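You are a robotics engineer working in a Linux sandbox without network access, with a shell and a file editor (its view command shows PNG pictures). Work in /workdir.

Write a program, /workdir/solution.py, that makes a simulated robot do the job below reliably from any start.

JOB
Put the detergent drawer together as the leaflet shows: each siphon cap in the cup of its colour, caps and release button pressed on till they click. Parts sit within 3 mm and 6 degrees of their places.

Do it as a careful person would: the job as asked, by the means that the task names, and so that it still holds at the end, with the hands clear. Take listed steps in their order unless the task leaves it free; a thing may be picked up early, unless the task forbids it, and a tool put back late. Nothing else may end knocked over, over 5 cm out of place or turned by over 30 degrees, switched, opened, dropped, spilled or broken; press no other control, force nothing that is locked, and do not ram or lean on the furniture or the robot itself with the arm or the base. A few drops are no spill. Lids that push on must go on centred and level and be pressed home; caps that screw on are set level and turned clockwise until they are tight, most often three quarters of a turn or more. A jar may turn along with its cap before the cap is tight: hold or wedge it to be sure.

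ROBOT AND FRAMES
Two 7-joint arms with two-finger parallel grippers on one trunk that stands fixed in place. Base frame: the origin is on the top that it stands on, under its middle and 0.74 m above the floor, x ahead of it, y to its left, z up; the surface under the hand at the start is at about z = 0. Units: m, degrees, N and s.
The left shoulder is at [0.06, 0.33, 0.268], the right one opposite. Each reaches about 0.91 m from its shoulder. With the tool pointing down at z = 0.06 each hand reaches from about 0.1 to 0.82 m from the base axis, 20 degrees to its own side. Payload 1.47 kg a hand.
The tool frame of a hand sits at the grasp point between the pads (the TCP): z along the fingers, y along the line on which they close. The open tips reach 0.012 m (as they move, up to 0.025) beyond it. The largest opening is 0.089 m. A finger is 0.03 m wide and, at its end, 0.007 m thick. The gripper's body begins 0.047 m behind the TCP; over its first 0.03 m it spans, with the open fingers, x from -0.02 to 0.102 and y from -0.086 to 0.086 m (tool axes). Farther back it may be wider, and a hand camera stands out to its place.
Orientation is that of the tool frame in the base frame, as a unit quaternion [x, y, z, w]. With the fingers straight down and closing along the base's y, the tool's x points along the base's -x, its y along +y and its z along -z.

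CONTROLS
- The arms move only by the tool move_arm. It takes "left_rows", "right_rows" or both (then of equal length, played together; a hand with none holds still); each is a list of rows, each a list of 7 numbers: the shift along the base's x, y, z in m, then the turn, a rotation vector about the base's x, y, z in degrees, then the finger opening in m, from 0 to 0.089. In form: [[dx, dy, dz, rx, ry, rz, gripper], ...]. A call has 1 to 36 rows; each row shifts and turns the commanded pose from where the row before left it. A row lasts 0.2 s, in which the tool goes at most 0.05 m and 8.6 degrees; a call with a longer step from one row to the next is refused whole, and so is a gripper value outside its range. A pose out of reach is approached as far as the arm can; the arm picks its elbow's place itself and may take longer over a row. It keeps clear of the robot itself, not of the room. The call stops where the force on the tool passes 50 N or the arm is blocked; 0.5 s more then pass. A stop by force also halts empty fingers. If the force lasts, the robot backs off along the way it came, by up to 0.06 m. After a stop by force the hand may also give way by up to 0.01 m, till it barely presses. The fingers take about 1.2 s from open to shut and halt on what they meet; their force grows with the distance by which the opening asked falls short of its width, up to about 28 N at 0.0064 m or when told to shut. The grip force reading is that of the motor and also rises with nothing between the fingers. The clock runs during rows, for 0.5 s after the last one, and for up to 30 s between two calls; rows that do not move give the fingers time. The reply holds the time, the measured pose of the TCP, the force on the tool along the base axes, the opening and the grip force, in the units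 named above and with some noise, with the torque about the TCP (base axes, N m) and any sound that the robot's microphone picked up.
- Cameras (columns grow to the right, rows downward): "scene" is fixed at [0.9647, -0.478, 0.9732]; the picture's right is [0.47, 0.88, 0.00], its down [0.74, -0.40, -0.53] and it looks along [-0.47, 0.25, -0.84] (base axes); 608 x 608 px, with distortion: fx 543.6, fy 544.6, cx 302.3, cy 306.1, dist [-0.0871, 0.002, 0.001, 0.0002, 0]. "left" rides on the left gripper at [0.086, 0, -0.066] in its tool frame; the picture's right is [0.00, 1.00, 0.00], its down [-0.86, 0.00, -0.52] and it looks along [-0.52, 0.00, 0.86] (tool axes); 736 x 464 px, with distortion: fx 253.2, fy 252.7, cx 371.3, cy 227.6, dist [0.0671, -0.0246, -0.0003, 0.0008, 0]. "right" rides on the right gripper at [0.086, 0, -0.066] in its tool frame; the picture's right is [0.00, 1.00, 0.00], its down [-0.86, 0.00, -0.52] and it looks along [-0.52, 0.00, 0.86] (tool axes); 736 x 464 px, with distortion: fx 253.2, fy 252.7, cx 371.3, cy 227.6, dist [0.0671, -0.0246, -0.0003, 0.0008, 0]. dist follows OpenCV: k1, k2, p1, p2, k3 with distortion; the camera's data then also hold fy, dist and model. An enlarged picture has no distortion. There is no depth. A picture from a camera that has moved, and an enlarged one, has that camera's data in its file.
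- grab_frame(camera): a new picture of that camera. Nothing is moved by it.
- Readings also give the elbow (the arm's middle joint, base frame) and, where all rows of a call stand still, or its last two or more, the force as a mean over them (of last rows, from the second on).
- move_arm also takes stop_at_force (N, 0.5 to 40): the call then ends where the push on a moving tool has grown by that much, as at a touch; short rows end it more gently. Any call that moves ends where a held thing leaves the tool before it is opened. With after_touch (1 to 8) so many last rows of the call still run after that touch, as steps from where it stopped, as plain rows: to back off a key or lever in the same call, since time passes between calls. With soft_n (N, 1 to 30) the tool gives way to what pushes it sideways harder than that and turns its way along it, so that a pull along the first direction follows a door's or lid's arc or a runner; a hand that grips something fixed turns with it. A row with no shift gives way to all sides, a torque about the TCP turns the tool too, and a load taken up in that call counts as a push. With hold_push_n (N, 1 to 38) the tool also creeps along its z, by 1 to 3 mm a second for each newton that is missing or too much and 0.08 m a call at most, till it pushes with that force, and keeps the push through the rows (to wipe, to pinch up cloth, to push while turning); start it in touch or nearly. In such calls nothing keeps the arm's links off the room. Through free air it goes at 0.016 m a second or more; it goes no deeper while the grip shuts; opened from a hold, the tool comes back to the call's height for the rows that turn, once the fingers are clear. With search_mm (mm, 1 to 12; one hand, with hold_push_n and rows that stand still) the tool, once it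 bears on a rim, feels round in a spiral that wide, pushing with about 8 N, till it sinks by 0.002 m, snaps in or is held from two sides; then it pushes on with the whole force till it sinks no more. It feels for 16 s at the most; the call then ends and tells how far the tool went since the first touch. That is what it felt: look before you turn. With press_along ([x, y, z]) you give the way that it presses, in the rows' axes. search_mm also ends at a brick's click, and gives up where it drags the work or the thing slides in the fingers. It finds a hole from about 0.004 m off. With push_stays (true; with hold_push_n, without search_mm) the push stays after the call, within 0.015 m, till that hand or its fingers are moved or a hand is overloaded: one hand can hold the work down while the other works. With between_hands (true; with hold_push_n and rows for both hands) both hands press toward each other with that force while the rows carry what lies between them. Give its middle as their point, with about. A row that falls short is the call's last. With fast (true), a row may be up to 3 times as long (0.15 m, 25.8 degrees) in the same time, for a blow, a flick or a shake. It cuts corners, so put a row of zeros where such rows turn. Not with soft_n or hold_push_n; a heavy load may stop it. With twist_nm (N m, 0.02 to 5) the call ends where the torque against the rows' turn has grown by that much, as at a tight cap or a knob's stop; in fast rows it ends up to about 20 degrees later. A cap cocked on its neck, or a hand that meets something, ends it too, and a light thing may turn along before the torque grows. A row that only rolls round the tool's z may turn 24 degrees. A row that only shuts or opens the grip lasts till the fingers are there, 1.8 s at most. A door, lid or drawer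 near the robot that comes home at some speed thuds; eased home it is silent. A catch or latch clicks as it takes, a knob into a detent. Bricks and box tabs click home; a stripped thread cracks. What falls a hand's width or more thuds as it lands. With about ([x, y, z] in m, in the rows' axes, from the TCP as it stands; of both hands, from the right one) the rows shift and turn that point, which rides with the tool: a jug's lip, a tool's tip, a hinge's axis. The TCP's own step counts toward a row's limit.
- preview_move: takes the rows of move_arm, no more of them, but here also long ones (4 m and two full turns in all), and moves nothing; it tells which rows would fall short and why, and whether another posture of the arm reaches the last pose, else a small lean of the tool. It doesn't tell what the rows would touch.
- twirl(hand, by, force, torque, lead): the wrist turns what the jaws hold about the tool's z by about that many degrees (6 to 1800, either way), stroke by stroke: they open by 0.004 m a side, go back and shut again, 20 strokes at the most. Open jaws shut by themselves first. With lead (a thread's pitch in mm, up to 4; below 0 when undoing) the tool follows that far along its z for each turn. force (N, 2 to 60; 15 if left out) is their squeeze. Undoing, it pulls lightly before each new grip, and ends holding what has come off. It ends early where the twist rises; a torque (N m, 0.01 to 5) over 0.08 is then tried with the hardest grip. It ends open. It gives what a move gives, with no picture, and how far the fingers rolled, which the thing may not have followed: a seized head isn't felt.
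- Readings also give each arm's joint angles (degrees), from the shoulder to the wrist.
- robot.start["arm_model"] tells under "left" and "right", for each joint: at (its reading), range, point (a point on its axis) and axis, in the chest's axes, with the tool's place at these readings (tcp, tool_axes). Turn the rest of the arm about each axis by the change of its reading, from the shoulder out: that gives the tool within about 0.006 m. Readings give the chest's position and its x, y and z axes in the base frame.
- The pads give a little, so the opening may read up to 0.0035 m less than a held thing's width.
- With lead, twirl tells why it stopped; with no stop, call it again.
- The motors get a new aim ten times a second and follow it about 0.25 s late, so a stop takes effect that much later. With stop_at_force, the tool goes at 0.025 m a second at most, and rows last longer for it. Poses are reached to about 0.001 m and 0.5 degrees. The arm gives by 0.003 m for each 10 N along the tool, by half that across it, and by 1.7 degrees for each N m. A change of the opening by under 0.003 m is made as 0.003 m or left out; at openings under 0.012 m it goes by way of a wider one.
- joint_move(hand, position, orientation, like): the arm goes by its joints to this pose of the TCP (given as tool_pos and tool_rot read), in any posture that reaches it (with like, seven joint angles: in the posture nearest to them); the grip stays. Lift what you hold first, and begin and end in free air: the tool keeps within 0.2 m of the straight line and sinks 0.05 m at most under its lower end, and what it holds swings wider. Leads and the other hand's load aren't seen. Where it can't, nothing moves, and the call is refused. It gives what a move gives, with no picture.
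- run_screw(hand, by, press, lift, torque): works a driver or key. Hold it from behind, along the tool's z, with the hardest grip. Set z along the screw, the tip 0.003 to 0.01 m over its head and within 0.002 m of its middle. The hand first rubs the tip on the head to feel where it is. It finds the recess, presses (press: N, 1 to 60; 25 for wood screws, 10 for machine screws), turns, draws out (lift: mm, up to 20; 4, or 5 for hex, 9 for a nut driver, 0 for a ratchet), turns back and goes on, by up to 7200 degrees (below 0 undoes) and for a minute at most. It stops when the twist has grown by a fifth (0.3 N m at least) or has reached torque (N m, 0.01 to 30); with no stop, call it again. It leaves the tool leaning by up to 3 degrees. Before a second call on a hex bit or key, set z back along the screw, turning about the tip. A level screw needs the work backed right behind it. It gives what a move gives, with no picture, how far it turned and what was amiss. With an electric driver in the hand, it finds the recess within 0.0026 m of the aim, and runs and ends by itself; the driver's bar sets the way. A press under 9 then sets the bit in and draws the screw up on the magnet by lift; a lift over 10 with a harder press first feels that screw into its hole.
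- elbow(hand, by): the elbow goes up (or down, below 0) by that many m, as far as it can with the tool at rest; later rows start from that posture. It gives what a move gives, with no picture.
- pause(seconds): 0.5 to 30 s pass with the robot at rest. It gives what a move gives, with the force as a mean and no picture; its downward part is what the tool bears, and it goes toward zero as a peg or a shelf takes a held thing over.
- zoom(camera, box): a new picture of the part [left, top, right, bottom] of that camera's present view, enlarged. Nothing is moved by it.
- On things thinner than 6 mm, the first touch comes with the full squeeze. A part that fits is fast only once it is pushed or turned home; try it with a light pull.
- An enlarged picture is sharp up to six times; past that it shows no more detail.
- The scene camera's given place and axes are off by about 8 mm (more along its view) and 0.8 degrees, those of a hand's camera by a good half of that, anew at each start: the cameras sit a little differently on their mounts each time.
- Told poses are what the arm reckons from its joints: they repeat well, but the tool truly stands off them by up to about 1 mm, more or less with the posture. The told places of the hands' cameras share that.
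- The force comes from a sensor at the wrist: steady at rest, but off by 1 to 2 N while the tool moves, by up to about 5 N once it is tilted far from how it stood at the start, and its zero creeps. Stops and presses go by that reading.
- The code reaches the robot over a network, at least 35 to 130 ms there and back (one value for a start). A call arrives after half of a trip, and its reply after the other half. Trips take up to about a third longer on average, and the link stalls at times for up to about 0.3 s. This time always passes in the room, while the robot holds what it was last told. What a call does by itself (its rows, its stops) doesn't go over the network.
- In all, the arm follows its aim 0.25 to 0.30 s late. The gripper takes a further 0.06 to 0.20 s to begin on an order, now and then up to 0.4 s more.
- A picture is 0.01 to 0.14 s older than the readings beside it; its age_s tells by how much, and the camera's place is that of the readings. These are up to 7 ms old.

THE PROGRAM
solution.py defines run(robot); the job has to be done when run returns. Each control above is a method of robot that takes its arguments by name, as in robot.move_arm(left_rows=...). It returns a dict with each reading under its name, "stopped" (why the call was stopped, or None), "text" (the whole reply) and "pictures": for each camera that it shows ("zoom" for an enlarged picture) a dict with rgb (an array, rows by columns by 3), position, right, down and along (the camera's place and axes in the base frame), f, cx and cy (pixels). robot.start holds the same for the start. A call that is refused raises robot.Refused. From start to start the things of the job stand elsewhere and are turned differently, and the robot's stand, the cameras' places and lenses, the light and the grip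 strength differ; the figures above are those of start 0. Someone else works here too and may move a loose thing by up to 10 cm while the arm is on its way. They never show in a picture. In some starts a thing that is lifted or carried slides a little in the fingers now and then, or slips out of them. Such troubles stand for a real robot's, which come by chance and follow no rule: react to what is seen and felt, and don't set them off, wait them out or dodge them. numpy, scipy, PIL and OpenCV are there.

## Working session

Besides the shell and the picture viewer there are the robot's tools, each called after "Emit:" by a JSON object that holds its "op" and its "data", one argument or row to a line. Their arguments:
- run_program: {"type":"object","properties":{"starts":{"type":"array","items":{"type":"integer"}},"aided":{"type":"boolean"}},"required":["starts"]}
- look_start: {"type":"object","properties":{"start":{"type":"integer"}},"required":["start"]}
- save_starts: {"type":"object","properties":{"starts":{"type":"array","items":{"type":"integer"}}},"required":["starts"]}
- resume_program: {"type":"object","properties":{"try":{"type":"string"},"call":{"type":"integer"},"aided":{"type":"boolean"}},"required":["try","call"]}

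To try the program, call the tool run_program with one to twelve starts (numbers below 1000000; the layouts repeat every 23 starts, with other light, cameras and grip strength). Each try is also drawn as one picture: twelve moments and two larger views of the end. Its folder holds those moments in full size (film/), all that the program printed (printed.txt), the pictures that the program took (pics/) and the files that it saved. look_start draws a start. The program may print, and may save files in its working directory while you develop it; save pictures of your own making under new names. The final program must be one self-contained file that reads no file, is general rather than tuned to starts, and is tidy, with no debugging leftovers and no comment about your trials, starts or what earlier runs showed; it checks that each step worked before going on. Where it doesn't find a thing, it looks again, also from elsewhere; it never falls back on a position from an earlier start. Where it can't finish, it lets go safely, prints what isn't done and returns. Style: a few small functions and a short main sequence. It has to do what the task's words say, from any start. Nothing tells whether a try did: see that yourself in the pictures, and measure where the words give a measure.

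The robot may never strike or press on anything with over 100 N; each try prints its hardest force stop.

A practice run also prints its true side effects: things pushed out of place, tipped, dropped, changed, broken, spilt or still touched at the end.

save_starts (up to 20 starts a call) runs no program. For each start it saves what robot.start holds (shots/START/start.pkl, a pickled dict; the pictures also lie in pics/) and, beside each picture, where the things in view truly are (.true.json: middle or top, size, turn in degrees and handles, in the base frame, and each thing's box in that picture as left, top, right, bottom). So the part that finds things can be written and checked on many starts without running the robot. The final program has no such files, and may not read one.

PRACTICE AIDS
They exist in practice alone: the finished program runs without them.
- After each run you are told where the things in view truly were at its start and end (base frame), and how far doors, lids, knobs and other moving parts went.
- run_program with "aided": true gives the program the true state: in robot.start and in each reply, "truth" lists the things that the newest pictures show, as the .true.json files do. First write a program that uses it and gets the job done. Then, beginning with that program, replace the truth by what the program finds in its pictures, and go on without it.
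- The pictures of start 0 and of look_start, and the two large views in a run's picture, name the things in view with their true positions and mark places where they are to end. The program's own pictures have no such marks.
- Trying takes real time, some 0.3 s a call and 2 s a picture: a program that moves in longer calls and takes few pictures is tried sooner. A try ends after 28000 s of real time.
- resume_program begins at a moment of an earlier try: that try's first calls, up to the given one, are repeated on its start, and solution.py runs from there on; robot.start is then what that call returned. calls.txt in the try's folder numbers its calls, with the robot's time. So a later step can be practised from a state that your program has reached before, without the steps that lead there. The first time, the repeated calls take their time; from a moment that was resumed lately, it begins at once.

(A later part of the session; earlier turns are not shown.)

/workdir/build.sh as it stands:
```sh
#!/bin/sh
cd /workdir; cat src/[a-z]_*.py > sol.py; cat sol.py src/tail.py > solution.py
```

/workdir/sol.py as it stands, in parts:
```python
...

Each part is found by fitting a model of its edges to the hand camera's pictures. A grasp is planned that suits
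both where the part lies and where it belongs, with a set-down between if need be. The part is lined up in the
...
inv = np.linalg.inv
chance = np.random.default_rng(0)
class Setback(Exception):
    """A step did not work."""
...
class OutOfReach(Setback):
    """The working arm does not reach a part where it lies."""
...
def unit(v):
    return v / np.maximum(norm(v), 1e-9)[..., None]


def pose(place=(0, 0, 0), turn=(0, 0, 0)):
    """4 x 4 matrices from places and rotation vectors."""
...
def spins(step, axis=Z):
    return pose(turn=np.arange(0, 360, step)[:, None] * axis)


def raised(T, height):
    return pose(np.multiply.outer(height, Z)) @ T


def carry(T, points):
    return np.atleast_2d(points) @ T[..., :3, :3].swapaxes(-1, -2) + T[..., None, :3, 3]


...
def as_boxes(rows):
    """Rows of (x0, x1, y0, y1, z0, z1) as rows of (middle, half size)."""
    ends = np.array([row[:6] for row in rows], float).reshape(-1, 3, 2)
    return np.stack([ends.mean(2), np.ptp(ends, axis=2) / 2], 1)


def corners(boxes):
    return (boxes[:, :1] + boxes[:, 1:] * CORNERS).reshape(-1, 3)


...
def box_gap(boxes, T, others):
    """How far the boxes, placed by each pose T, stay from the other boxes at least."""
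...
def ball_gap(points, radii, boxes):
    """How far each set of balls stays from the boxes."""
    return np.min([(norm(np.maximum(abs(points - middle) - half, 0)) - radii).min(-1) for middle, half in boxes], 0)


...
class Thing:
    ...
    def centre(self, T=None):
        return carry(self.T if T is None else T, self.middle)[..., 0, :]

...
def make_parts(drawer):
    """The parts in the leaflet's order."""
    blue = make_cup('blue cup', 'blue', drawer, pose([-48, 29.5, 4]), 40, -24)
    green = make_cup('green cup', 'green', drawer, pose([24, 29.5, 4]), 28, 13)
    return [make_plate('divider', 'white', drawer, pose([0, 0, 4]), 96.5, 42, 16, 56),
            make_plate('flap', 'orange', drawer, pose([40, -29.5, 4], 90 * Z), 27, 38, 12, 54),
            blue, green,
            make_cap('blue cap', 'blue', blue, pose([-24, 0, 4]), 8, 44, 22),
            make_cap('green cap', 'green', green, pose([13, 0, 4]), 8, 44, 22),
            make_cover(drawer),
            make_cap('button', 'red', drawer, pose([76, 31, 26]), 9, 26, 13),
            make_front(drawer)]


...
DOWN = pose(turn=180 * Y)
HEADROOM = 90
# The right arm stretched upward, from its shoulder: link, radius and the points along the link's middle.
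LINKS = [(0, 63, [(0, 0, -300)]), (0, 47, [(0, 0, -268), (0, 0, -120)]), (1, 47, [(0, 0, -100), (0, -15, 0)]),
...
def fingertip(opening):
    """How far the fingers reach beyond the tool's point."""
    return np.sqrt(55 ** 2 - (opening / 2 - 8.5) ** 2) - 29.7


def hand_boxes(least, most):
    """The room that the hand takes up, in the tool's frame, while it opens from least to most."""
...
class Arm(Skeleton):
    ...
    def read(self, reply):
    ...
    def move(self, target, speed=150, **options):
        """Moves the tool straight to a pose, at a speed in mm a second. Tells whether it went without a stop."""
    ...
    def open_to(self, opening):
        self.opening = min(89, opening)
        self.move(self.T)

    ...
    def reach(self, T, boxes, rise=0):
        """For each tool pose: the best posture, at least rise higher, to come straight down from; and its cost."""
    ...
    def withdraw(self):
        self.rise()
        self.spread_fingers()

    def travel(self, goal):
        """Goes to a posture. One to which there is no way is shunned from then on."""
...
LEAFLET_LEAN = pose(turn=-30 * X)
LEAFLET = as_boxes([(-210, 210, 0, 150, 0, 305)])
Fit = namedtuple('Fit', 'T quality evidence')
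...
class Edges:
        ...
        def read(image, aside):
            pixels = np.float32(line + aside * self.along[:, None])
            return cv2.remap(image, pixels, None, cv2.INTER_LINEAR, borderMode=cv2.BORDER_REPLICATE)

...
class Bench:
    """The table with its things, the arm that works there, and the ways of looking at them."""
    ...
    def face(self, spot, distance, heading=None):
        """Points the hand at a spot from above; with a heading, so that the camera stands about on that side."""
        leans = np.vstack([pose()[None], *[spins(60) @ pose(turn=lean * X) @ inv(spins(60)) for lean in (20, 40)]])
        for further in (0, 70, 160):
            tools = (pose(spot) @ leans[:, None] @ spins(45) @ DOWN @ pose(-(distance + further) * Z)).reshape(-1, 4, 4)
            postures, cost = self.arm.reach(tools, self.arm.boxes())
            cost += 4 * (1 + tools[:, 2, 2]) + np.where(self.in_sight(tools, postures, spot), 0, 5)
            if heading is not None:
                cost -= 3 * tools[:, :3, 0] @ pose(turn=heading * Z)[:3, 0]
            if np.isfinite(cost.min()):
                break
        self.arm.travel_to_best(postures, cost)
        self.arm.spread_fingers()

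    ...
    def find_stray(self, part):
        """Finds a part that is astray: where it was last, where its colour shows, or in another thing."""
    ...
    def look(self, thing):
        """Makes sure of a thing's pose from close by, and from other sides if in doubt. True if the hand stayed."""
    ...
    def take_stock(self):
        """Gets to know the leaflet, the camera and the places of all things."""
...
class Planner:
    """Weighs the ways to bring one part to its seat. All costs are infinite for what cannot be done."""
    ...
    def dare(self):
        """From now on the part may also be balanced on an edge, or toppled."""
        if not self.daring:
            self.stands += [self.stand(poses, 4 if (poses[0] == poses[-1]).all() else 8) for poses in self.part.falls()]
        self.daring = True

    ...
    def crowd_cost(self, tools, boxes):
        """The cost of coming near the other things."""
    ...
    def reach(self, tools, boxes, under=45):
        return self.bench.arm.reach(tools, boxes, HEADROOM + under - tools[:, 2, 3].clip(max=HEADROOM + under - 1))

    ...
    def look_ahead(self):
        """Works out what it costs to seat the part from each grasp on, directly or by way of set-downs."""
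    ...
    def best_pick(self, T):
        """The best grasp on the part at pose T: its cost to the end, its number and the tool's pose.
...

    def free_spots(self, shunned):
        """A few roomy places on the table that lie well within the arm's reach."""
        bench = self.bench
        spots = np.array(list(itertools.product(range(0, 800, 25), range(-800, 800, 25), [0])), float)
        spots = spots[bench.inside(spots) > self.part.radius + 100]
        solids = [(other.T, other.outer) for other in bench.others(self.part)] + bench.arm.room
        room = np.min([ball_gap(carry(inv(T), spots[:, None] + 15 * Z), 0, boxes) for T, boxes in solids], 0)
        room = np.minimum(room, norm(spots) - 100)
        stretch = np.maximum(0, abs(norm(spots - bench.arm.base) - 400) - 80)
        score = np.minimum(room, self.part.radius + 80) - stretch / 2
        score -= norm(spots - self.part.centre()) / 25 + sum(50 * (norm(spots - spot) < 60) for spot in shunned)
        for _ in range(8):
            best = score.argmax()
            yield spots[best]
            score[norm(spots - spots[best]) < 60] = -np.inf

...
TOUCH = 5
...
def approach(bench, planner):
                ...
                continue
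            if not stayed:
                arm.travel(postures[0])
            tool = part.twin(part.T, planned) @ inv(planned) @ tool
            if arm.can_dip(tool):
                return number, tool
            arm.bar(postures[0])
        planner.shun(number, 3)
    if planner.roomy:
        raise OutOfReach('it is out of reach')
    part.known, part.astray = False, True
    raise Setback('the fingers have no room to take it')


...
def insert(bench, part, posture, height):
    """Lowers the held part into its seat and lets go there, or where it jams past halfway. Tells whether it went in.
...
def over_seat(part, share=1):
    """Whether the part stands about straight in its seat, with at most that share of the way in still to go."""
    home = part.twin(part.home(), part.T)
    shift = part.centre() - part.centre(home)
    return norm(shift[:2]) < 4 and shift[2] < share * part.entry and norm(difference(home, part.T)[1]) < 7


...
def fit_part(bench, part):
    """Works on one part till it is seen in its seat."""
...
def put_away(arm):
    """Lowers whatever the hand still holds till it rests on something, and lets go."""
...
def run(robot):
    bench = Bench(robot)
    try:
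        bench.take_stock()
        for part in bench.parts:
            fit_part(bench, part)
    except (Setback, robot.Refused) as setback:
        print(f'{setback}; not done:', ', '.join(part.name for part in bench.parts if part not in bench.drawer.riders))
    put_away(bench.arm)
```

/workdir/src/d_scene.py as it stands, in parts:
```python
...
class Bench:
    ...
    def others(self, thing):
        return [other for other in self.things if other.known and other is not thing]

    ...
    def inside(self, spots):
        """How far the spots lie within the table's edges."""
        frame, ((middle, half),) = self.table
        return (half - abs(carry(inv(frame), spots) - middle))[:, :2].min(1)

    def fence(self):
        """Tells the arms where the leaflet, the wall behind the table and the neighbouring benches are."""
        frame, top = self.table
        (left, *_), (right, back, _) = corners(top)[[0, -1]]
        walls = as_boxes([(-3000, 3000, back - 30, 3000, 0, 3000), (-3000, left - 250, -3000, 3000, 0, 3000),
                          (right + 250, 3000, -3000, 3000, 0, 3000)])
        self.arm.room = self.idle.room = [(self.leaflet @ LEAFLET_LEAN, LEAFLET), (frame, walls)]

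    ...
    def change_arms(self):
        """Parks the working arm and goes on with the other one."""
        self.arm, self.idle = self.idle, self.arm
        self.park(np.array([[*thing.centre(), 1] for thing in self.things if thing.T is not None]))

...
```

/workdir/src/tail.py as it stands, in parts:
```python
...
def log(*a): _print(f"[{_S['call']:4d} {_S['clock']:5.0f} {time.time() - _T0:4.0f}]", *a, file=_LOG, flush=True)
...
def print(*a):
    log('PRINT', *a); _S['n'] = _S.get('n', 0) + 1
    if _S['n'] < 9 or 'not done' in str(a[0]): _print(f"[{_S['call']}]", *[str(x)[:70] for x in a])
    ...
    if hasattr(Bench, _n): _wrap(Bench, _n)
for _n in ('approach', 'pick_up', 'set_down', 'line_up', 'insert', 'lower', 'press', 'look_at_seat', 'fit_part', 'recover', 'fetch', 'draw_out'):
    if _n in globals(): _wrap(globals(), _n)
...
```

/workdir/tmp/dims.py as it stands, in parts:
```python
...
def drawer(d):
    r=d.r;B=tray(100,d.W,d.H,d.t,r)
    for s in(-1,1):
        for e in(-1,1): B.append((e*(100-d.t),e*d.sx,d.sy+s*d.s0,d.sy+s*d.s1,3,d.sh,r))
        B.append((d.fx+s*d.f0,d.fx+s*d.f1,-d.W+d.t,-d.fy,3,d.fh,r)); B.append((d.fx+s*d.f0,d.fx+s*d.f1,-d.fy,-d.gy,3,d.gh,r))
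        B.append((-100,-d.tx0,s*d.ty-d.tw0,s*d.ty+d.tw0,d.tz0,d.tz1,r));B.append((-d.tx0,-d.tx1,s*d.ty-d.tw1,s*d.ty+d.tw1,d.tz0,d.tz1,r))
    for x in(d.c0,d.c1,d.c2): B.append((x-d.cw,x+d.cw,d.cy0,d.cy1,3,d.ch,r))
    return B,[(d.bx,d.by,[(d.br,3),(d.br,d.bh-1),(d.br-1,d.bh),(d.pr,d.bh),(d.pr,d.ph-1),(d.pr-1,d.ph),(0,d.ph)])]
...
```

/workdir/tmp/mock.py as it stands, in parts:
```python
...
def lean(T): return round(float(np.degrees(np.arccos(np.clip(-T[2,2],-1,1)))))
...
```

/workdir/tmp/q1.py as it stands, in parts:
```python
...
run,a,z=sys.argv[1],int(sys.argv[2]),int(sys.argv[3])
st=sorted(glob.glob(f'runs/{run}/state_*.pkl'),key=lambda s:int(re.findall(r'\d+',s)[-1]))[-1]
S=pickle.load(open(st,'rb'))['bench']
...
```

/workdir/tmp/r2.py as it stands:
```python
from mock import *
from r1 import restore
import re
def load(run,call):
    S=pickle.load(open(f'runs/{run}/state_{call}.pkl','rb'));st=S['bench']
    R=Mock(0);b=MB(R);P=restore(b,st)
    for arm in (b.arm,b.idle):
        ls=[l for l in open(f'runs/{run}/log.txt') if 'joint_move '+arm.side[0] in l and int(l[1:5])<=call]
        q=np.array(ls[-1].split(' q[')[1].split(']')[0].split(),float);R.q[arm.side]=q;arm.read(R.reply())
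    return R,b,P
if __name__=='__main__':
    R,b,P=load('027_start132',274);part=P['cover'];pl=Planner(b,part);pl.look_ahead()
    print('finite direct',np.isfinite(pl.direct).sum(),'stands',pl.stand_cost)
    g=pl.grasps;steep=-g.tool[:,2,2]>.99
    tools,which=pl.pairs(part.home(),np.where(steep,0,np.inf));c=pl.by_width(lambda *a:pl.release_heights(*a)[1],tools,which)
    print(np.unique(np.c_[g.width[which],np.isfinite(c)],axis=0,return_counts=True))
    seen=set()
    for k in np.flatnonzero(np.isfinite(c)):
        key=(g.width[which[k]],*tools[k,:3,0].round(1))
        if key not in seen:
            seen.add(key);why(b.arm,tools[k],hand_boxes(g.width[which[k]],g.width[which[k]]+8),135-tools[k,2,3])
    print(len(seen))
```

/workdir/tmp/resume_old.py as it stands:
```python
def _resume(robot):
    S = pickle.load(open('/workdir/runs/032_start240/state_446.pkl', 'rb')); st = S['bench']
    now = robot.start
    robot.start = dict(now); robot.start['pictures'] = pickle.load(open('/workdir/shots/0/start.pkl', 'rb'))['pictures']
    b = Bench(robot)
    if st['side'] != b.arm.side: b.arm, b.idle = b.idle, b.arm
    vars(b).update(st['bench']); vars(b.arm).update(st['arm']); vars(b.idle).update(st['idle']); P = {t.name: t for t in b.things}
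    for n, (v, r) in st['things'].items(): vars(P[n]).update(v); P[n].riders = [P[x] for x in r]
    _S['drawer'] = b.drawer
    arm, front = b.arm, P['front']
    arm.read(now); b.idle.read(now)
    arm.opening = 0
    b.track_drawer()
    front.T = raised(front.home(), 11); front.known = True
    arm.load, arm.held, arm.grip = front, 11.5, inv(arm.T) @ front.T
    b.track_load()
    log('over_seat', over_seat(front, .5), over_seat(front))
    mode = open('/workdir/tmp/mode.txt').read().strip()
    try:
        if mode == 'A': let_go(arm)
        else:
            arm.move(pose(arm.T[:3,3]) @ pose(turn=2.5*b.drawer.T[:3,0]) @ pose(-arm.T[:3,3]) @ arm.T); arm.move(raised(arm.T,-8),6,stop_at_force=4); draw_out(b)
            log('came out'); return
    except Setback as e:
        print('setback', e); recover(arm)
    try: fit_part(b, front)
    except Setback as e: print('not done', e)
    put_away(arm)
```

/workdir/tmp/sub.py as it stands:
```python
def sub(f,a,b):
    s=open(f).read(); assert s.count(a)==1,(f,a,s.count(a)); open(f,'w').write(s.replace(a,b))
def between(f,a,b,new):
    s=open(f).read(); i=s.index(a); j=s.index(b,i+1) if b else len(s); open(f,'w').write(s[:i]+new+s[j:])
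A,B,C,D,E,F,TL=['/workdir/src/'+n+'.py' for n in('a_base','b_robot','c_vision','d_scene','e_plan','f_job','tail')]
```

```bash
cd /workdir && python3 - <<'EOF'
import sys;sys.path.insert(0,'tmp')
from sub import *
sub(C,"LEAFLET = as_boxes([(-210, 210, 0, 150, 0, 305)])","LEAFLET = as_boxes([(-210, 210, 0, 8, 0, 305), (-130, 130, 0, 150, 0, 305)])\nLEAFLET_FOOT = as_boxes([(-207, 207, 0, 190, -20, -2)])")
sub(D,"[(self.leaflet @ LEAFLET_LEAN, LEAFLET), (frame, walls)]","[(self.leaflet @ LEAFLET_LEAN, LEAFLET), (self.leaflet, LEAFLET_FOOT), (frame, walls)]".replace('[(self.l','[\n            (self.l',1))
EOF
./build.sh; grep -n "LEAFLET_FOOT" -B2 -A2 src/d_scene.py
cat > tmp/mc.py <<'EOF'
from r2 import *
import time as tm
rng=np.random.default_rng(int(sys.argv[1]));N=int(sys.argv[2])
runs=sorted(glob.glob('runs/03[012]_start*'));out=[]
def lying(part,c,a):
    z=np.array([np.cos(a),np.sin(a),0]);x=np.cross(Z,z);T=np.eye(4);T[:3,:3]=np.c_[x,np.cross(z,x),z];T[:3,3]=np.array([*c[:2],part.outer[0,1,0]])-z*part.middle[2];return T
def obstacles(b,part):
    o=[(t.name,t.T,t.outer) for t in b.others(part) if t not in b.drawer.riders]
    o+=[('leaflet',b.leaflet,as_boxes([(-210,210,2,193,0,30)]))]
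    fr,top=b.table;back=corners(top)[-1,1];o+=[('wall',fr,as_boxes([(-3000,3000,back,3000,0,300)]))]
    return o
def contact(b,part,T,obs):
    for n,O,bx in obs:
        if box_gap(part.outer,(inv(O)@T)[None],bx)[0]<0: return n
    for n,c,r in (('base',[60,330,0],63),('base',[60,-330,0],63),('mast',[0,0,0],50)):
        if ball_gap(carry(inv(T),np.array(c)+8*Z),r,part.outer)<0: return n
    if b.inside(part.centre(T))[0]<0: return 'off'
for i in range(N):
    run=runs[rng.integers(len(runs))].split('/')[1];name=['blue cap','green cap','button'][rng.integers(3)]
    calls=[int(f.split('_')[-1][:-4]) for f in glob.glob(f'runs/{run}/state_*.pkl') if pickle.load(open(f,'rb'))['part']==name]
    if not calls: continue
    R,b,P=load(run,calls[0]);b.fence();part=P[name];obs=obstacles(b,part);c0=part.centre();d=b.drawer.centre()
    for trial in range(1000):
        u=rng.random()**2;c=c0*(1-u)+d*u+rng.normal(size=3)*30;h=rng.uniform(0,2*np.pi);dist=min(350,60*np.exp(rng.normal()*1.1));a=h+np.pi/2+rng.normal()*.3
        if contact(b,part,lying(part,c,a),obs): continue
        hit=None
        for s in np.arange(0,dist,4):
            hit=contact(b,part,lying(part,c+4*np.array([np.cos(h),np.sin(h),0]),a),obs)
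            if hit: break
            c=c+4*np.array([np.cos(h),np.sin(h),0])
        if hit: break
        out.append(('free',True))
    if hit=='off': out.append((hit,False));print(run,name,hit,flush=True);continue
    while not contact(b,part,lying(part,c+.5*np.array([np.cos(h),np.sin(h),0]),a),obs): c=c+.5*np.array([np.cos(h),np.sin(h),0])
    T=part.T=lying(part,c,a);pl=Planner(b,part);pl.look_ahead();cost=pl.best_pick(T)[0];how='own'
    if np.isinf(cost): pl.dare();pl.look_ahead();cost=pl.best_pick(T)[0];how='dare'
    if np.isinf(cost) and pl.roomy:
        b.change_arms();pl.look_ahead();cost=pl.best_pick(T)[0];how='fetch'
    ok=np.isfinite(cost);out.append((hit,ok));print(run,calls[0],name,hit,how,round(cost,1),pl.roomy,c[:2].round(),round(np.degrees(a)),flush=True)
    if not ok: pickle.dump((run,calls[0],name,hit,T),open(f'tmp/case_{sys.argv[1]}_{i}.pkl','wb'))
from collections import Counter
print(sorted(Counter((a,bool(k)) for a,k in out).items()))
EOF
(python3 tmp/mc.py 1 60 > tmp/o1.txt 2>&1 & python3 tmp/mc.py 2 60 > tmp/o2.txt 2>&1; wait); grep -h inf tmp/o1.txt tmp/o2.txt; tail -qn1 tmp/o1.txt tmp/o2.txt
```

```text
134-                          (right + 250, 3000, -3000, 3000, 0, 3000)])
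135-        self.arm.room = self.idle.room = [
136:            (self.leaflet @ LEAFLET_LEAN, LEAFLET), (self.leaflet, LEAFLET_FOOT), (frame, walls)]
137-
138-    def measure_leaflet(self):
031_start218 321 button drawer fetch inf True [ 243. -324.] 94
031_start221 359 button leaflet fetch inf True [ 486. -183.] 157
031_start213 176 blue cap base fetch inf True [132. 328.] 277
032_start241 288 button base fetch inf True [ 133. -348.] 276
030_start201 267 button drawer dare inf False [ 221. -373.] 401
030_start207 191 green cap base fetch inf True [ 132. -324.] 283
032_start238 281 button drawer dare inf False [ 261. -394.] 356
032_start232 149 blue cap base fetch inf True [ 135. -340.] 241
030_start204 314 button base fetch inf True [ 134. -355.] 290
030_start204 314 button drawer fetch inf True [ 186. -356.] 409
031_start212 279 button base fetch inf True [ 139. -331.] 316
030_start205 379 button base fetch inf True [ 133. -320.] 292
031_start222 233 green cap mast fetch inf True [56. 47.] 412
031_start220 198 blue cap drawer dare inf False [ 373. -156.] 423
031_start215 305 button leaflet fetch inf True [ 454. -182.] 153
030_start209 146 blue cap base fetch inf True [ 136. -327.] 251
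031_start214 241 green cap leaflet fetch inf True [449. 150.] 416
[(('base', False), 5), (('base', True), 3), (('block', True), 11), (('button', True), 2), (('drawer', False), 3), (('drawer', True), 21), (('free', True), 164), (('front', True), 4), (('green cap', True), 1), (('leaflet', False), 1), (('leaflet', True), 7), (('off', False), 2)]
[(('base', False), 3), (('block', True), 11), (('button', True), 4), (('cover', True), 3), (('drawer', False), 2), (('drawer', True), 18), (('free', True), 211), (('front', True), 3), (('green cap', True), 1), (('leaflet', False), 2), (('leaflet', True), 9), (('mast', False), 1), (('off', False), 3)]
```

```bash
cd /workdir && grep -c FETCH runs/03[0126]_*/log.txt | grep -v ':0'; grep -h "no room" runs/03[0126]_*/log.txt | head; cat > tmp/e.py <<'EOF'
from sub import *
sub(B,"HEADROOM = 90\n","LEANS = np.vstack([pose()[None], *[spins(60) @ pose(turn=lean * X) @ inv(spins(60)) for lean in (20, 40)]])\nHEADROOM = 90\n")
sub(D,"        leans = np.vstack([pose()[None], *[spins(60) @ pose(turn=lean * X) @ inv(spins(60)) for lean in (20, 40)]])\n","")
sub(D,"pose(spot) @ leans[:, None]","pose(spot) @ LEANS[:, None]")
sub(E,'''    def free_spots(self, shunned):''','''    def best_drag(self):
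        """The shut hand's pose on the part, the posture over it, and a shift to where it can be taken; or None."""
        part, boxes = self.part, hand_boxes(0, 0)
        top = np.append(part.centre()[:2], carry(part.T, corners(part.cores))[:, 2].max())
        tools = (LEANS[:, None] @ spins(30) @ DOWN).reshape(-1, 4, 4)
        tips = carry(tools, corners(boxes[:2]))
        bearing = np.exp(-tips[..., 2:])
        tools = pose(top - (bearing * tips).sum(1) / bearing.sum(1)) @ tools
        postures, cost = self.reach(tools, boxes)
        cost += self.crowd_cost(tools, boxes) + 4 * (1 + tools[:, 2, 2])
        best = np.inf, None
        for shift in 25 * spins(30)[:, :3, 0] if np.isfinite(cost.min()) else ():
            way = pose(np.outer([.4, .7, 1], shift))
            total = cost + sum(self.crowd_cost(step @ tools, boxes) for step in way) + chance.uniform(0, 2)
            if np.isfinite(total.min() + self.crowd_cost(raised(way @ part.T, 3), part.cores).sum()):
                total += self.best_pick(way[-1] @ part.T)[0]
                if total.min() < best[0]:
                    best = total.min(), (tools[total.argmin()], postures[total.argmin()], shift)
        return best[1]

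    def free_spots(self, shunned):''')
sub(F,'''    if planner.roomy:
        raise OutOfReach('it is out of reach')
    part.known, part.astray = False, True
    raise Setback('the fingers have no room to take it')
''','''    roomy, dragging = planner.roomy, not over_seat(part) and planner.best_drag()
    if roomy and not dragging:
        raise OutOfReach('it is out of reach')
    part.known, part.astray = False, True
    if dragging:
        drag(arm, *dragging)
    raise Setback('the fingers had no room to take it')


def drag(arm, tool, posture, shift):
    """Draws a part out of a corner with the shut fingertips."""
    arm.open_to(0)
    arm.travel(posture)
    if arm.move(raised(tool, 8), 25, stop_at_force=TOUCH):
        arm.move(raised(tool, -4), 8, stop_at_force=2)
        arm.move(pose(shift) @ arm.T, 15, hold_push_n=3, press_along=[0, 0, -1])
''')
sub(TL,"'fetch', 'draw_out')","'fetch', 'draw_out', 'drag')")
EOF
python3 tmp/e.py; ./build.sh; cat > tmp/mc2.py <<'EOF'
from r2 import *
import time as tm
for f in sorted(glob.glob('tmp/case_*.pkl')):
    run,call,name,hit,T=pickle.load(open(f,'rb'));R,b,P=load(run,call);b.fence();part=P[name];part.T=T
    pl=Planner(b,part);pl.dare();pl.look_ahead();t=tm.time();r=pl.best_drag();how='own'
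    if r is None: b.change_arms();pl.look_ahead();r=pl.best_drag();how='other'
    print(f,run,name,hit,how,round(tm.time()-t,1),r and (lean(r[0]),r[2].round()),part.centre().round(),flush=True)
EOF
python3 tmp/mc2.py
```

```text
runs/036_start248/log.txt:15
tmp/case_1_21.pkl 031_start221 button leaflet own 41.5 (20, array([-13., -22.,   0.])) [ 486. -183.    9.]
tmp/case_1_24.pkl 031_start213 blue cap base other 0.5 None [132. 328.   8.]
tmp/case_1_26.pkl 032_start241 button base other 0.5 None [ 133. -348.    9.]
tmp/case_1_3.pkl 031_start218 button drawer own 5.1 (20, array([ -0., -25.,   0.])) [ 243. -324.    9.]
tmp/case_1_34.pkl 030_start201 button drawer own 7.9 (20, array([-22.,  12.,   0.])) [ 221. -373.    9.]
tmp/case_1_41.pkl 030_start207 green cap base other 0.4 None [ 132. -324.    8.]
tmp/case_1_44.pkl 032_start238 button drawer own 3.2 (20, array([ 0., 25.,  0.])) [ 261. -394.    9.]
tmp/case_1_46.pkl 032_start232 blue cap base own 17.8 (40, array([25.,  0.,  0.])) [ 135. -340.    8.]
tmp/case_1_56.pkl 030_start204 button base other 0.5 None [ 134. -355.    9.]
tmp/case_2_27.pkl 030_start204 button drawer own 11.3 (40, array([ 0., 25.,  0.])) [ 186. -356.    9.]
tmp/case_2_45.pkl 031_start212 button base own 18.4 (40, array([25.,  0.,  0.])) [ 139. -331.    9.]
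tmp/case_2_46.pkl 030_start205 button base other 0.5 None [ 133. -320.    9.]
tmp/case_2_47.pkl 031_start222 green cap mast other 0.6 None [56. 47.  8.]
tmp/case_2_54.pkl 031_start220 blue cap drawer own 3.2 (20, array([-13., -22.,   0.])) [ 373. -156.    8.]
tmp/case_2_55.pkl 031_start215 button leaflet own 34.6 (20, array([-13., -22.,   0.])) [ 454. -182.    9.]
tmp/case_2_56.pkl 030_start209 blue cap base own 17.1 (40, array([ 22., -13.,   0.])) [ 136. -327.    8.]
tmp/case_2_57.pkl 031_start214 green cap leaflet own 31.7 (20, array([-22.,  12.,   0.])) [449. 150.   8.]
```

```bash
cd /workdir && cat > tmp/e.py <<'EOF'
from sub import *
sub(F,"hold_push_n=3, press_along=[0, 0, -1])\n","hold_push_n=3, press_along=[0, 0, -1])\n    arm.withdraw()\n")
EOF
python3 tmp/e.py; ./build.sh; sed -n 388,394p runs/036_start248/calls.txt; cat > tmp/resume.py <<'EOF'
def _resume(robot):
    S = pickle.load(open('/workdir/runs/036_start248/state_357.pkl', 'rb')); st = S['bench']
    now = robot.start
    robot.start = dict(now); robot.start['pictures'] = pickle.load(open('/workdir/shots/0/start.pkl', 'rb'))['pictures']
    b = Bench(robot)
    if st['side'] != b.arm.side: b.arm, b.idle = b.idle, b.arm
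    vars(b).update(st['bench']); vars(b.arm).update(st['arm']); vars(b.idle).update(st['idle']); P = {t.name: t for t in b.things}
    for n, (v, r) in st['things'].items(): vars(P[n]).update(v); P[n].riders = [P[x] for x in r]
    _S['drawer'] = b.drawer
    arm, part = b.arm, P['button']
    arm.read(now); b.idle.read(now); arm.opening = 89
    mode = open('/workdir/tmp/mode.txt').read().strip()
    if mode != 'old': b.fence()
    part.T = pose([366, 102, 0]); part.known, part.astray = False, True
    if mode.startswith('wall'): exec(open('/workdir/tmp/wall.py').read(), {**globals(), **locals()})
    try: fit_part(b, part)
    except Setback as e: print('not done', e)
    put_away(arm)
EOF
echo old > tmp/mode.txt
```

```text
388 616.1 s zoom
389 621.8 s joint_move
390 622.1 s zoom
391 625.3 s joint_move
392 625.7 s zoom
393 628.8 s joint_move
394 629.2 s zoom
```

Emit:
{"op": "resume_program", "data": {
  "try": "runs/036_start248",
  "call": 390,
  "aided": true
}}

```text
start 248: the program ran to its end; ended at 1085 s after 107 calls; force stops 0; side effects: none; picture: runs/037_start248/film.png
truly, at the start (base frame, m): detergent drawer middle [0.273, -0.307, 0.023], turned 39.0 degrees; drawer divider middle [0.47, -0.398, 0.036], turned -54.0 degrees; liquid flap middle [0.435, -0.424, 0.035], turned 36.0 degrees; softener cup middle [0.658, -0.459, 0.016], turned -77.0 degrees; bleach cup middle [0.365, -0.539, 0.016], turned -86.0 degrees; cup cover middle [0.13, -0.153, 0.009], turned 26.0 degrees; drawer front middle [0.017, -0.128, 0.029], turned -32.0 degrees; blue siphon cap middle [0.247, -0.094, 0.008], turned 138.0 degrees; green siphon cap middle [0.613, -0.604, 0.008], turned -37.0 degrees; release button middle [0.22, 0.061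, 0.009], turned -82.0 degrees; leaflet middle [0.514, -0.082, 0.133], turned -47.0 degrees; slotted block middle [0.453, -0.411, 0.01], turned -54.0 degrees
truly, at the end (base frame, m): detergent drawer middle [0.275, -0.308, 0.023], turned 39.0 degrees; drawer divider middle [0.277, -0.306, 0.032], turned 39.0 degrees; liquid flap middle [0.327, -0.304, 0.031], turned 39.0 degrees; softener cup middle [0.222, -0.313, 0.02], turned 39.0 degrees; bleach cup middle [0.278, -0.268, 0.02], turned 39.0 degrees; cup cover middle [0.342, -0.262, 0.06], turned 34.0 degrees; drawer front middle [0.017, -0.128, 0.029], turned -32.0 degrees; blue siphon cap middle [0.203, -0.328, 0.03], turned 94.0 degrees; green siphon cap middle [0.288, -0.26, 0.03], turned -73.0 degrees; release button middle [0.077, 0.005, 0.009], turned -125.0 degrees; slotted block middle [0.453, -0.411, 0.01], turned -54.0 degrees; leaflet middle [0.514, -0.082, 0.133], turned -47.0 degrees
[20] button: the fingers had no room to take it
[29] button: the fingers had no room to take it
[36] button: the fingers had no room to take it
[41] button: the fingers had no room to take it
[47] button: the fingers had no room to take it
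[52] button: the fingers had no room to take it
[58] button: the fingers had no room to take it
[63] button: the fingers had no room to take it
[107] not done the button could not be fitted
clock 1083.9 calls 107 pics 51 cpu 399 wall 2725
```

```bash
cd /workdir && W=200 tmp/lg 037_start248 | grep -v "joint_move\| fit " | head -60
```

```text
[0 0 1456] FIT_PART button
[0 0 1456] RUMMAGE button [366. 102. 18.]
[0 0 1456] FACE [366. 102. 18.] 126.6 29.8
[0 0 1539] LOOK_ROUND button 0
[0 0 1539] FACE [366. 102. 0.] 330 29.8
[7 664 1641] FACE [366. 102. 0.] 330 173.0
[12 675 1670] RUMMAGE button [87.6 -8.2 18.]
[12 675 1670] FACE [87.6 -8.2 18.] 126.6 172.9
[17 686 1695] FACE [87.6 -8.2 18.] 126.6 292.9
[18 686 1698] FACE [87.6 -8.2 18.] 126.6 412.9
[20 690 1715] UNEARTH [4, 5, 6] cpu11 button q0.97 e335 c[76.1 4.8 8.9] yaw-33.6 z[-0.82, 0.57, 0.0] ERR[-0.9 -0.2 -0.1] yaw-125.0 tilt90
[20 690 1715] PICK_UP
[20 690 1715] APPROACH
[20 690 1722] PRINT button: the fingers had no room to take it
[20 690 1722] RECOVER
[20 690 1722] RUMMAGE button [76.1 4.8 18.]
[20 690 1722] FACE [76.1 4.8 18.] 126.6 -0.1
[24 717 1765] FACE [76.1 4.8 18.] 126.6 119.9
[27 726 1784] FACE [76.1 4.8 18.] 126.6 239.9
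[29 728 1799] UNEARTH [7, 8, 9] cpu11 button q0.96 e96 c[76.5 5. 10.5] yaw57.0 z[-0.82, 0.57, 0.02] ERR[-0.5 -0. 1.5] yaw-125.0 tilt90
[29 728 1799] PICK_UP
[29 728 1799] APPROACH
[29 728 1801] PRINT button: the fingers had no room to take it
[29 728 1801] RECOVER
[29 728 1801] RUMMAGE button [76.5 5. 18.]
[29 728 1801] FACE [76.5 5. 18.] 126.6 179.8
[31 742 1822] FACE [76.5 5. 18.] 126.6 299.8
[34 753 1844] FACE [76.5 5. 18.] 126.6 419.8
[36 756 1864] UNEARTH [10, 11, 12] cpu14 button q0.97 e197 c[75.9 5.1 9.4] yaw54.8 z[-0.82, 0.57, 0.02] ERR[-1.1 0.1 0.4] yaw-125.0 tilt90
[36 756 1864] PICK_UP
[36 756 1864] APPROACH
[36 756 1866] PRINT button: the fingers had no room to take it
[36 756 1866] RECOVER
[36 756 1866] RUMMAGE button [75.9 5.1 18.]
[36 756 1866] FACE [75.9 5.1 18.] 126.6 0.1
[37 756 1888] FACE [75.9 5.1 18.] 126.6 120.1
[40 781 1904] FACE [75.9 5.1 18.] 126.6 240.1
[41 781 1916] UNEARTH [13, 14, 15] cpu10 button q0.96 e96 c[76.9 4.5 11.6] yaw-122.1 z[-0.82, 0.57, 0.02] ERR[-0.1 -0.5 2.6] yaw-125.0 tilt90
[41 781 1916] PICK_UP
[41 781 1916] APPROACH
[41 781 1918] PRINT button: the fingers had no room to take it
[41 781 1918] RECOVER
[41 781 1918] RUMMAGE button [76.9 4.5 18.]
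[41 781 1918] FACE [76.9 4.5 18.] 126.6 179.8
[42 781 1936] FACE [76.9 4.5 18.] 126.6 299.8
[45 804 1955] FACE [76.9 4.5 18.] 126.6 419.8
[47 807 1972] UNEARTH [16, 17, 18] cpu12 button q0.96 e190 c[75.7 5.5 8.6] yaw54.8 z[-0.82, 0.57, 0.02] ERR[-1.3 0.5 -0.4] yaw-125.0 tilt90
[47 807 1972] PICK_UP
[47 807 1972] APPROACH
[47 807 1974] PRINT button: the fingers had no room to take it
[47 807 1974] RECOVER
[47 807 1974] RUMMAGE button [75.7 5.5 18.]
[47 807 1974] FACE [75.7 5.5 18.] 126.6 0.0
[48 807 1999] FACE [75.7 5.5 18.] 126.6 120.0
[51 830 2017] FACE [75.7 5.5 18.] 126.6 240.0
[52 830 2029] UNEARTH [19, 20, 21] cpu10 button q0.93 e90 c[76.7 4.6 11.1] yaw-124.6 z[-0.82, 0.57, 0.02] ERR[-0.3 -0.4 2.1] yaw-125.0 tilt90
[52 830 2029] PICK_UP
[52 830 2029] APPROACH
[52 830 2031] PRINT button: the fingers had no room to take it
[52 830 2031] RECOVER
```

```bash
cd /workdir && cat > tmp/resume.py <<'EOF'
def _resume(robot):
    b = Bench(robot); _S['drawer'] = b.drawer
    b.take_stock(); arm = b.arm; P = {t.name: t for t in b.things}
    def gap(part): return box_gap(part.boxes, (inv(b.drawer.T) @ part.T)[None], b.drawer.outer)[0]
    def again(part):
        before = part.centre(); part.known, part.astray = False, True; b.find_stray(part)
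        log('MOVED', part.name, part.centre() - before, 'gap', round(gap(part), 1), 'axis', (inv(b.drawer.T) @ part.T)[:3, 2].round(2).tolist())
    for name in ('blue cap', 'button'):
        part = P[name]; pl = Planner(b, part); pl.look_ahead(); b.face(part.centre(), 120); b.look(part)
        for k in range(6):
            g = gap(part)
            if g < 2: break
            local = carry(inv(b.drawer.T), part.centre())[0]; way = unit(b.drawer.T[:3, :3] @ (np.clip(local, [-80, -60, 0], [80, 60, 99]) - local) * [1, 1, 0])
            tool = pose(part.centre() + 8 * Z + fingertip(0) * Z - 3 * way) @ pose(turn=(np.degrees(np.arctan2(way[1], way[0])) + 90) * Z) @ DOWN
            tools = tool @ spins(180); q, c = pl.reach(tools, hand_boxes(0, 0)); shift = way * min(25, max(4, g - 4))
            log('TEST shift', shift); drag(arm, tools[c.argmin()], q[c.argmin()], shift); again(part)
        log('PICKCOST', pl.best_pick(part.T)[0])
        plan = pl.best_drag(); log('PLAN', plan and (np.degrees(np.arccos(-plan[0][2, 2])).round(), plan[2]))
        if plan: drag(arm, *plan); again(part); log('PICKCOST', pl.best_pick(part.T)[0])
EOF
```

```text
(no output)
```

Emit:
{"op": "run_program", "data": {
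  "starts": [246,231],
  "aided": true
}}

```text
start 246: the program ran to its end; ended at 585 s after 223 calls; force stops 0; side effects: none; picture: runs/038_start246/film.png
truly, at the start (base frame, m): detergent drawer middle [0.379, 0.34, 0.023], turned -44.0 degrees; drawer divider middle [0.207, 0.023, 0.036], turned -116.0 degrees; liquid flap middle [0.167, 0.042, 0.035], turned -26.0 degrees; softener cup middle [0.181, 0.225, 0.016], turned 55.0 degrees; bleach cup middle [0.395, 0.155, 0.016], turned -89.0 degrees; cup cover middle [0.455, 0.582, 0.009], turned 180.0 degrees; drawer front middle [0.585, 0.48, 0.029], turned -167.0 degrees; blue siphon cap middle [0.295, 0.246, 0.008], turned -156.0 degrees; green siphon cap middle [0.29, 0.158, 0.008], turned -145.0 degrees; release button middle [0.508, 0.426, 0.009], turned 57.0 degrees; leaflet middle [0.534, 0.048, 0.133], turned -133.0 degrees; slotted block middle [0.187, 0.032, 0.01], turned -116.0 degrees
truly, at the end (base frame, m): detergent drawer middle [0.379, 0.34, 0.023], turned -44.0 degrees; drawer divider middle [0.207, 0.023, 0.036], turned -116.0 degrees; liquid flap middle [0.167, 0.042, 0.035], turned -26.0 degrees; softener cup middle [0.181, 0.225, 0.016], turned 55.0 degrees; bleach cup middle [0.395, 0.155, 0.016], turned -89.0 degrees; cup cover middle [0.455, 0.582, 0.009], turned 180.0 degrees; drawer front middle [0.585, 0.48, 0.029], turned -167.0 degrees; blue siphon cap middle [0.301, 0.245, 0.008], turned -77.0 degrees; green siphon cap middle [0.29, 0.158, 0.008], turned -145.0 degrees; release button middle [0.466, 0.438, 0.009], turned -1.0 degrees; leaflet middle [0.534, 0.048, 0.133], turned -133.0 degrees
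clock 584.9 calls 223 pics 66 cpu 209 wall 1427

start 231: the program ran to its end; ended at 582 s after 221 calls; force stops 1, the hardest at 50 N; side effects: none; picture: runs/038_start231/film.png
truly, at the start (base frame, m): detergent drawer middle [0.332, 0.354, 0.023], turned 135.0 degrees; drawer divider middle [0.25, 0.097, 0.036], turned -133.0 degrees; liquid flap middle [0.218, 0.127, 0.035], turned -43.0 degrees; softener cup middle [0.276, -0.012, 0.016], turned 54.0 degrees; bleach cup middle [0.407, 0.178, 0.016], turned -135.0 degrees; cup cover middle [0.467, 0.538, 0.009], turned 42.0 degrees; drawer front middle [0.539, 0.44, 0.029], turned -46.0 degrees; blue siphon cap middle [0.292, 0.221, 0.008], turned 167.0 degrees; release button middle [0.438, 0.234, 0.009], turned -33.0 degrees; leaflet middle [0.633, 0.183, 0.133], turned -132.0 degrees; slotted block middle [0.234, 0.112, 0.01], turned -133.0 degrees
truly, at the end (base frame, m): detergent drawer middle [0.332, 0.354, 0.023], turned 135.0 degrees; drawer divider middle [0.25, 0.097, 0.036], turned -133.0 degrees; liquid flap middle [0.218, 0.127, 0.035], turned -43.0 degrees; softener cup middle [0.276, -0.012, 0.016], turned 54.0 degrees; bleach cup middle [0.408, 0.178, 0.016], turned -135.0 degrees; cup cover middle [0.467, 0.538, 0.009], turned 42.0 degrees; drawer front middle [0.539, 0.44, 0.029], turned -46.0 degrees; blue siphon cap middle [0.307, 0.237, 0.008], turned 70.0 degrees; green siphon cap middle [0.032, 0.16, 0.008], turned 82.0 degrees; release button middle [0.424, 0.221, 0.009], turned -137.0 degrees; leaflet middle [0.633, 0.183, 0.133], turned -132.0 degrees; slotted block middle [0.234, 0.112, 0.01], turned -133.0 degrees
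clock 581.9 calls 221 pics 66 cpu 211 wall 1409
```

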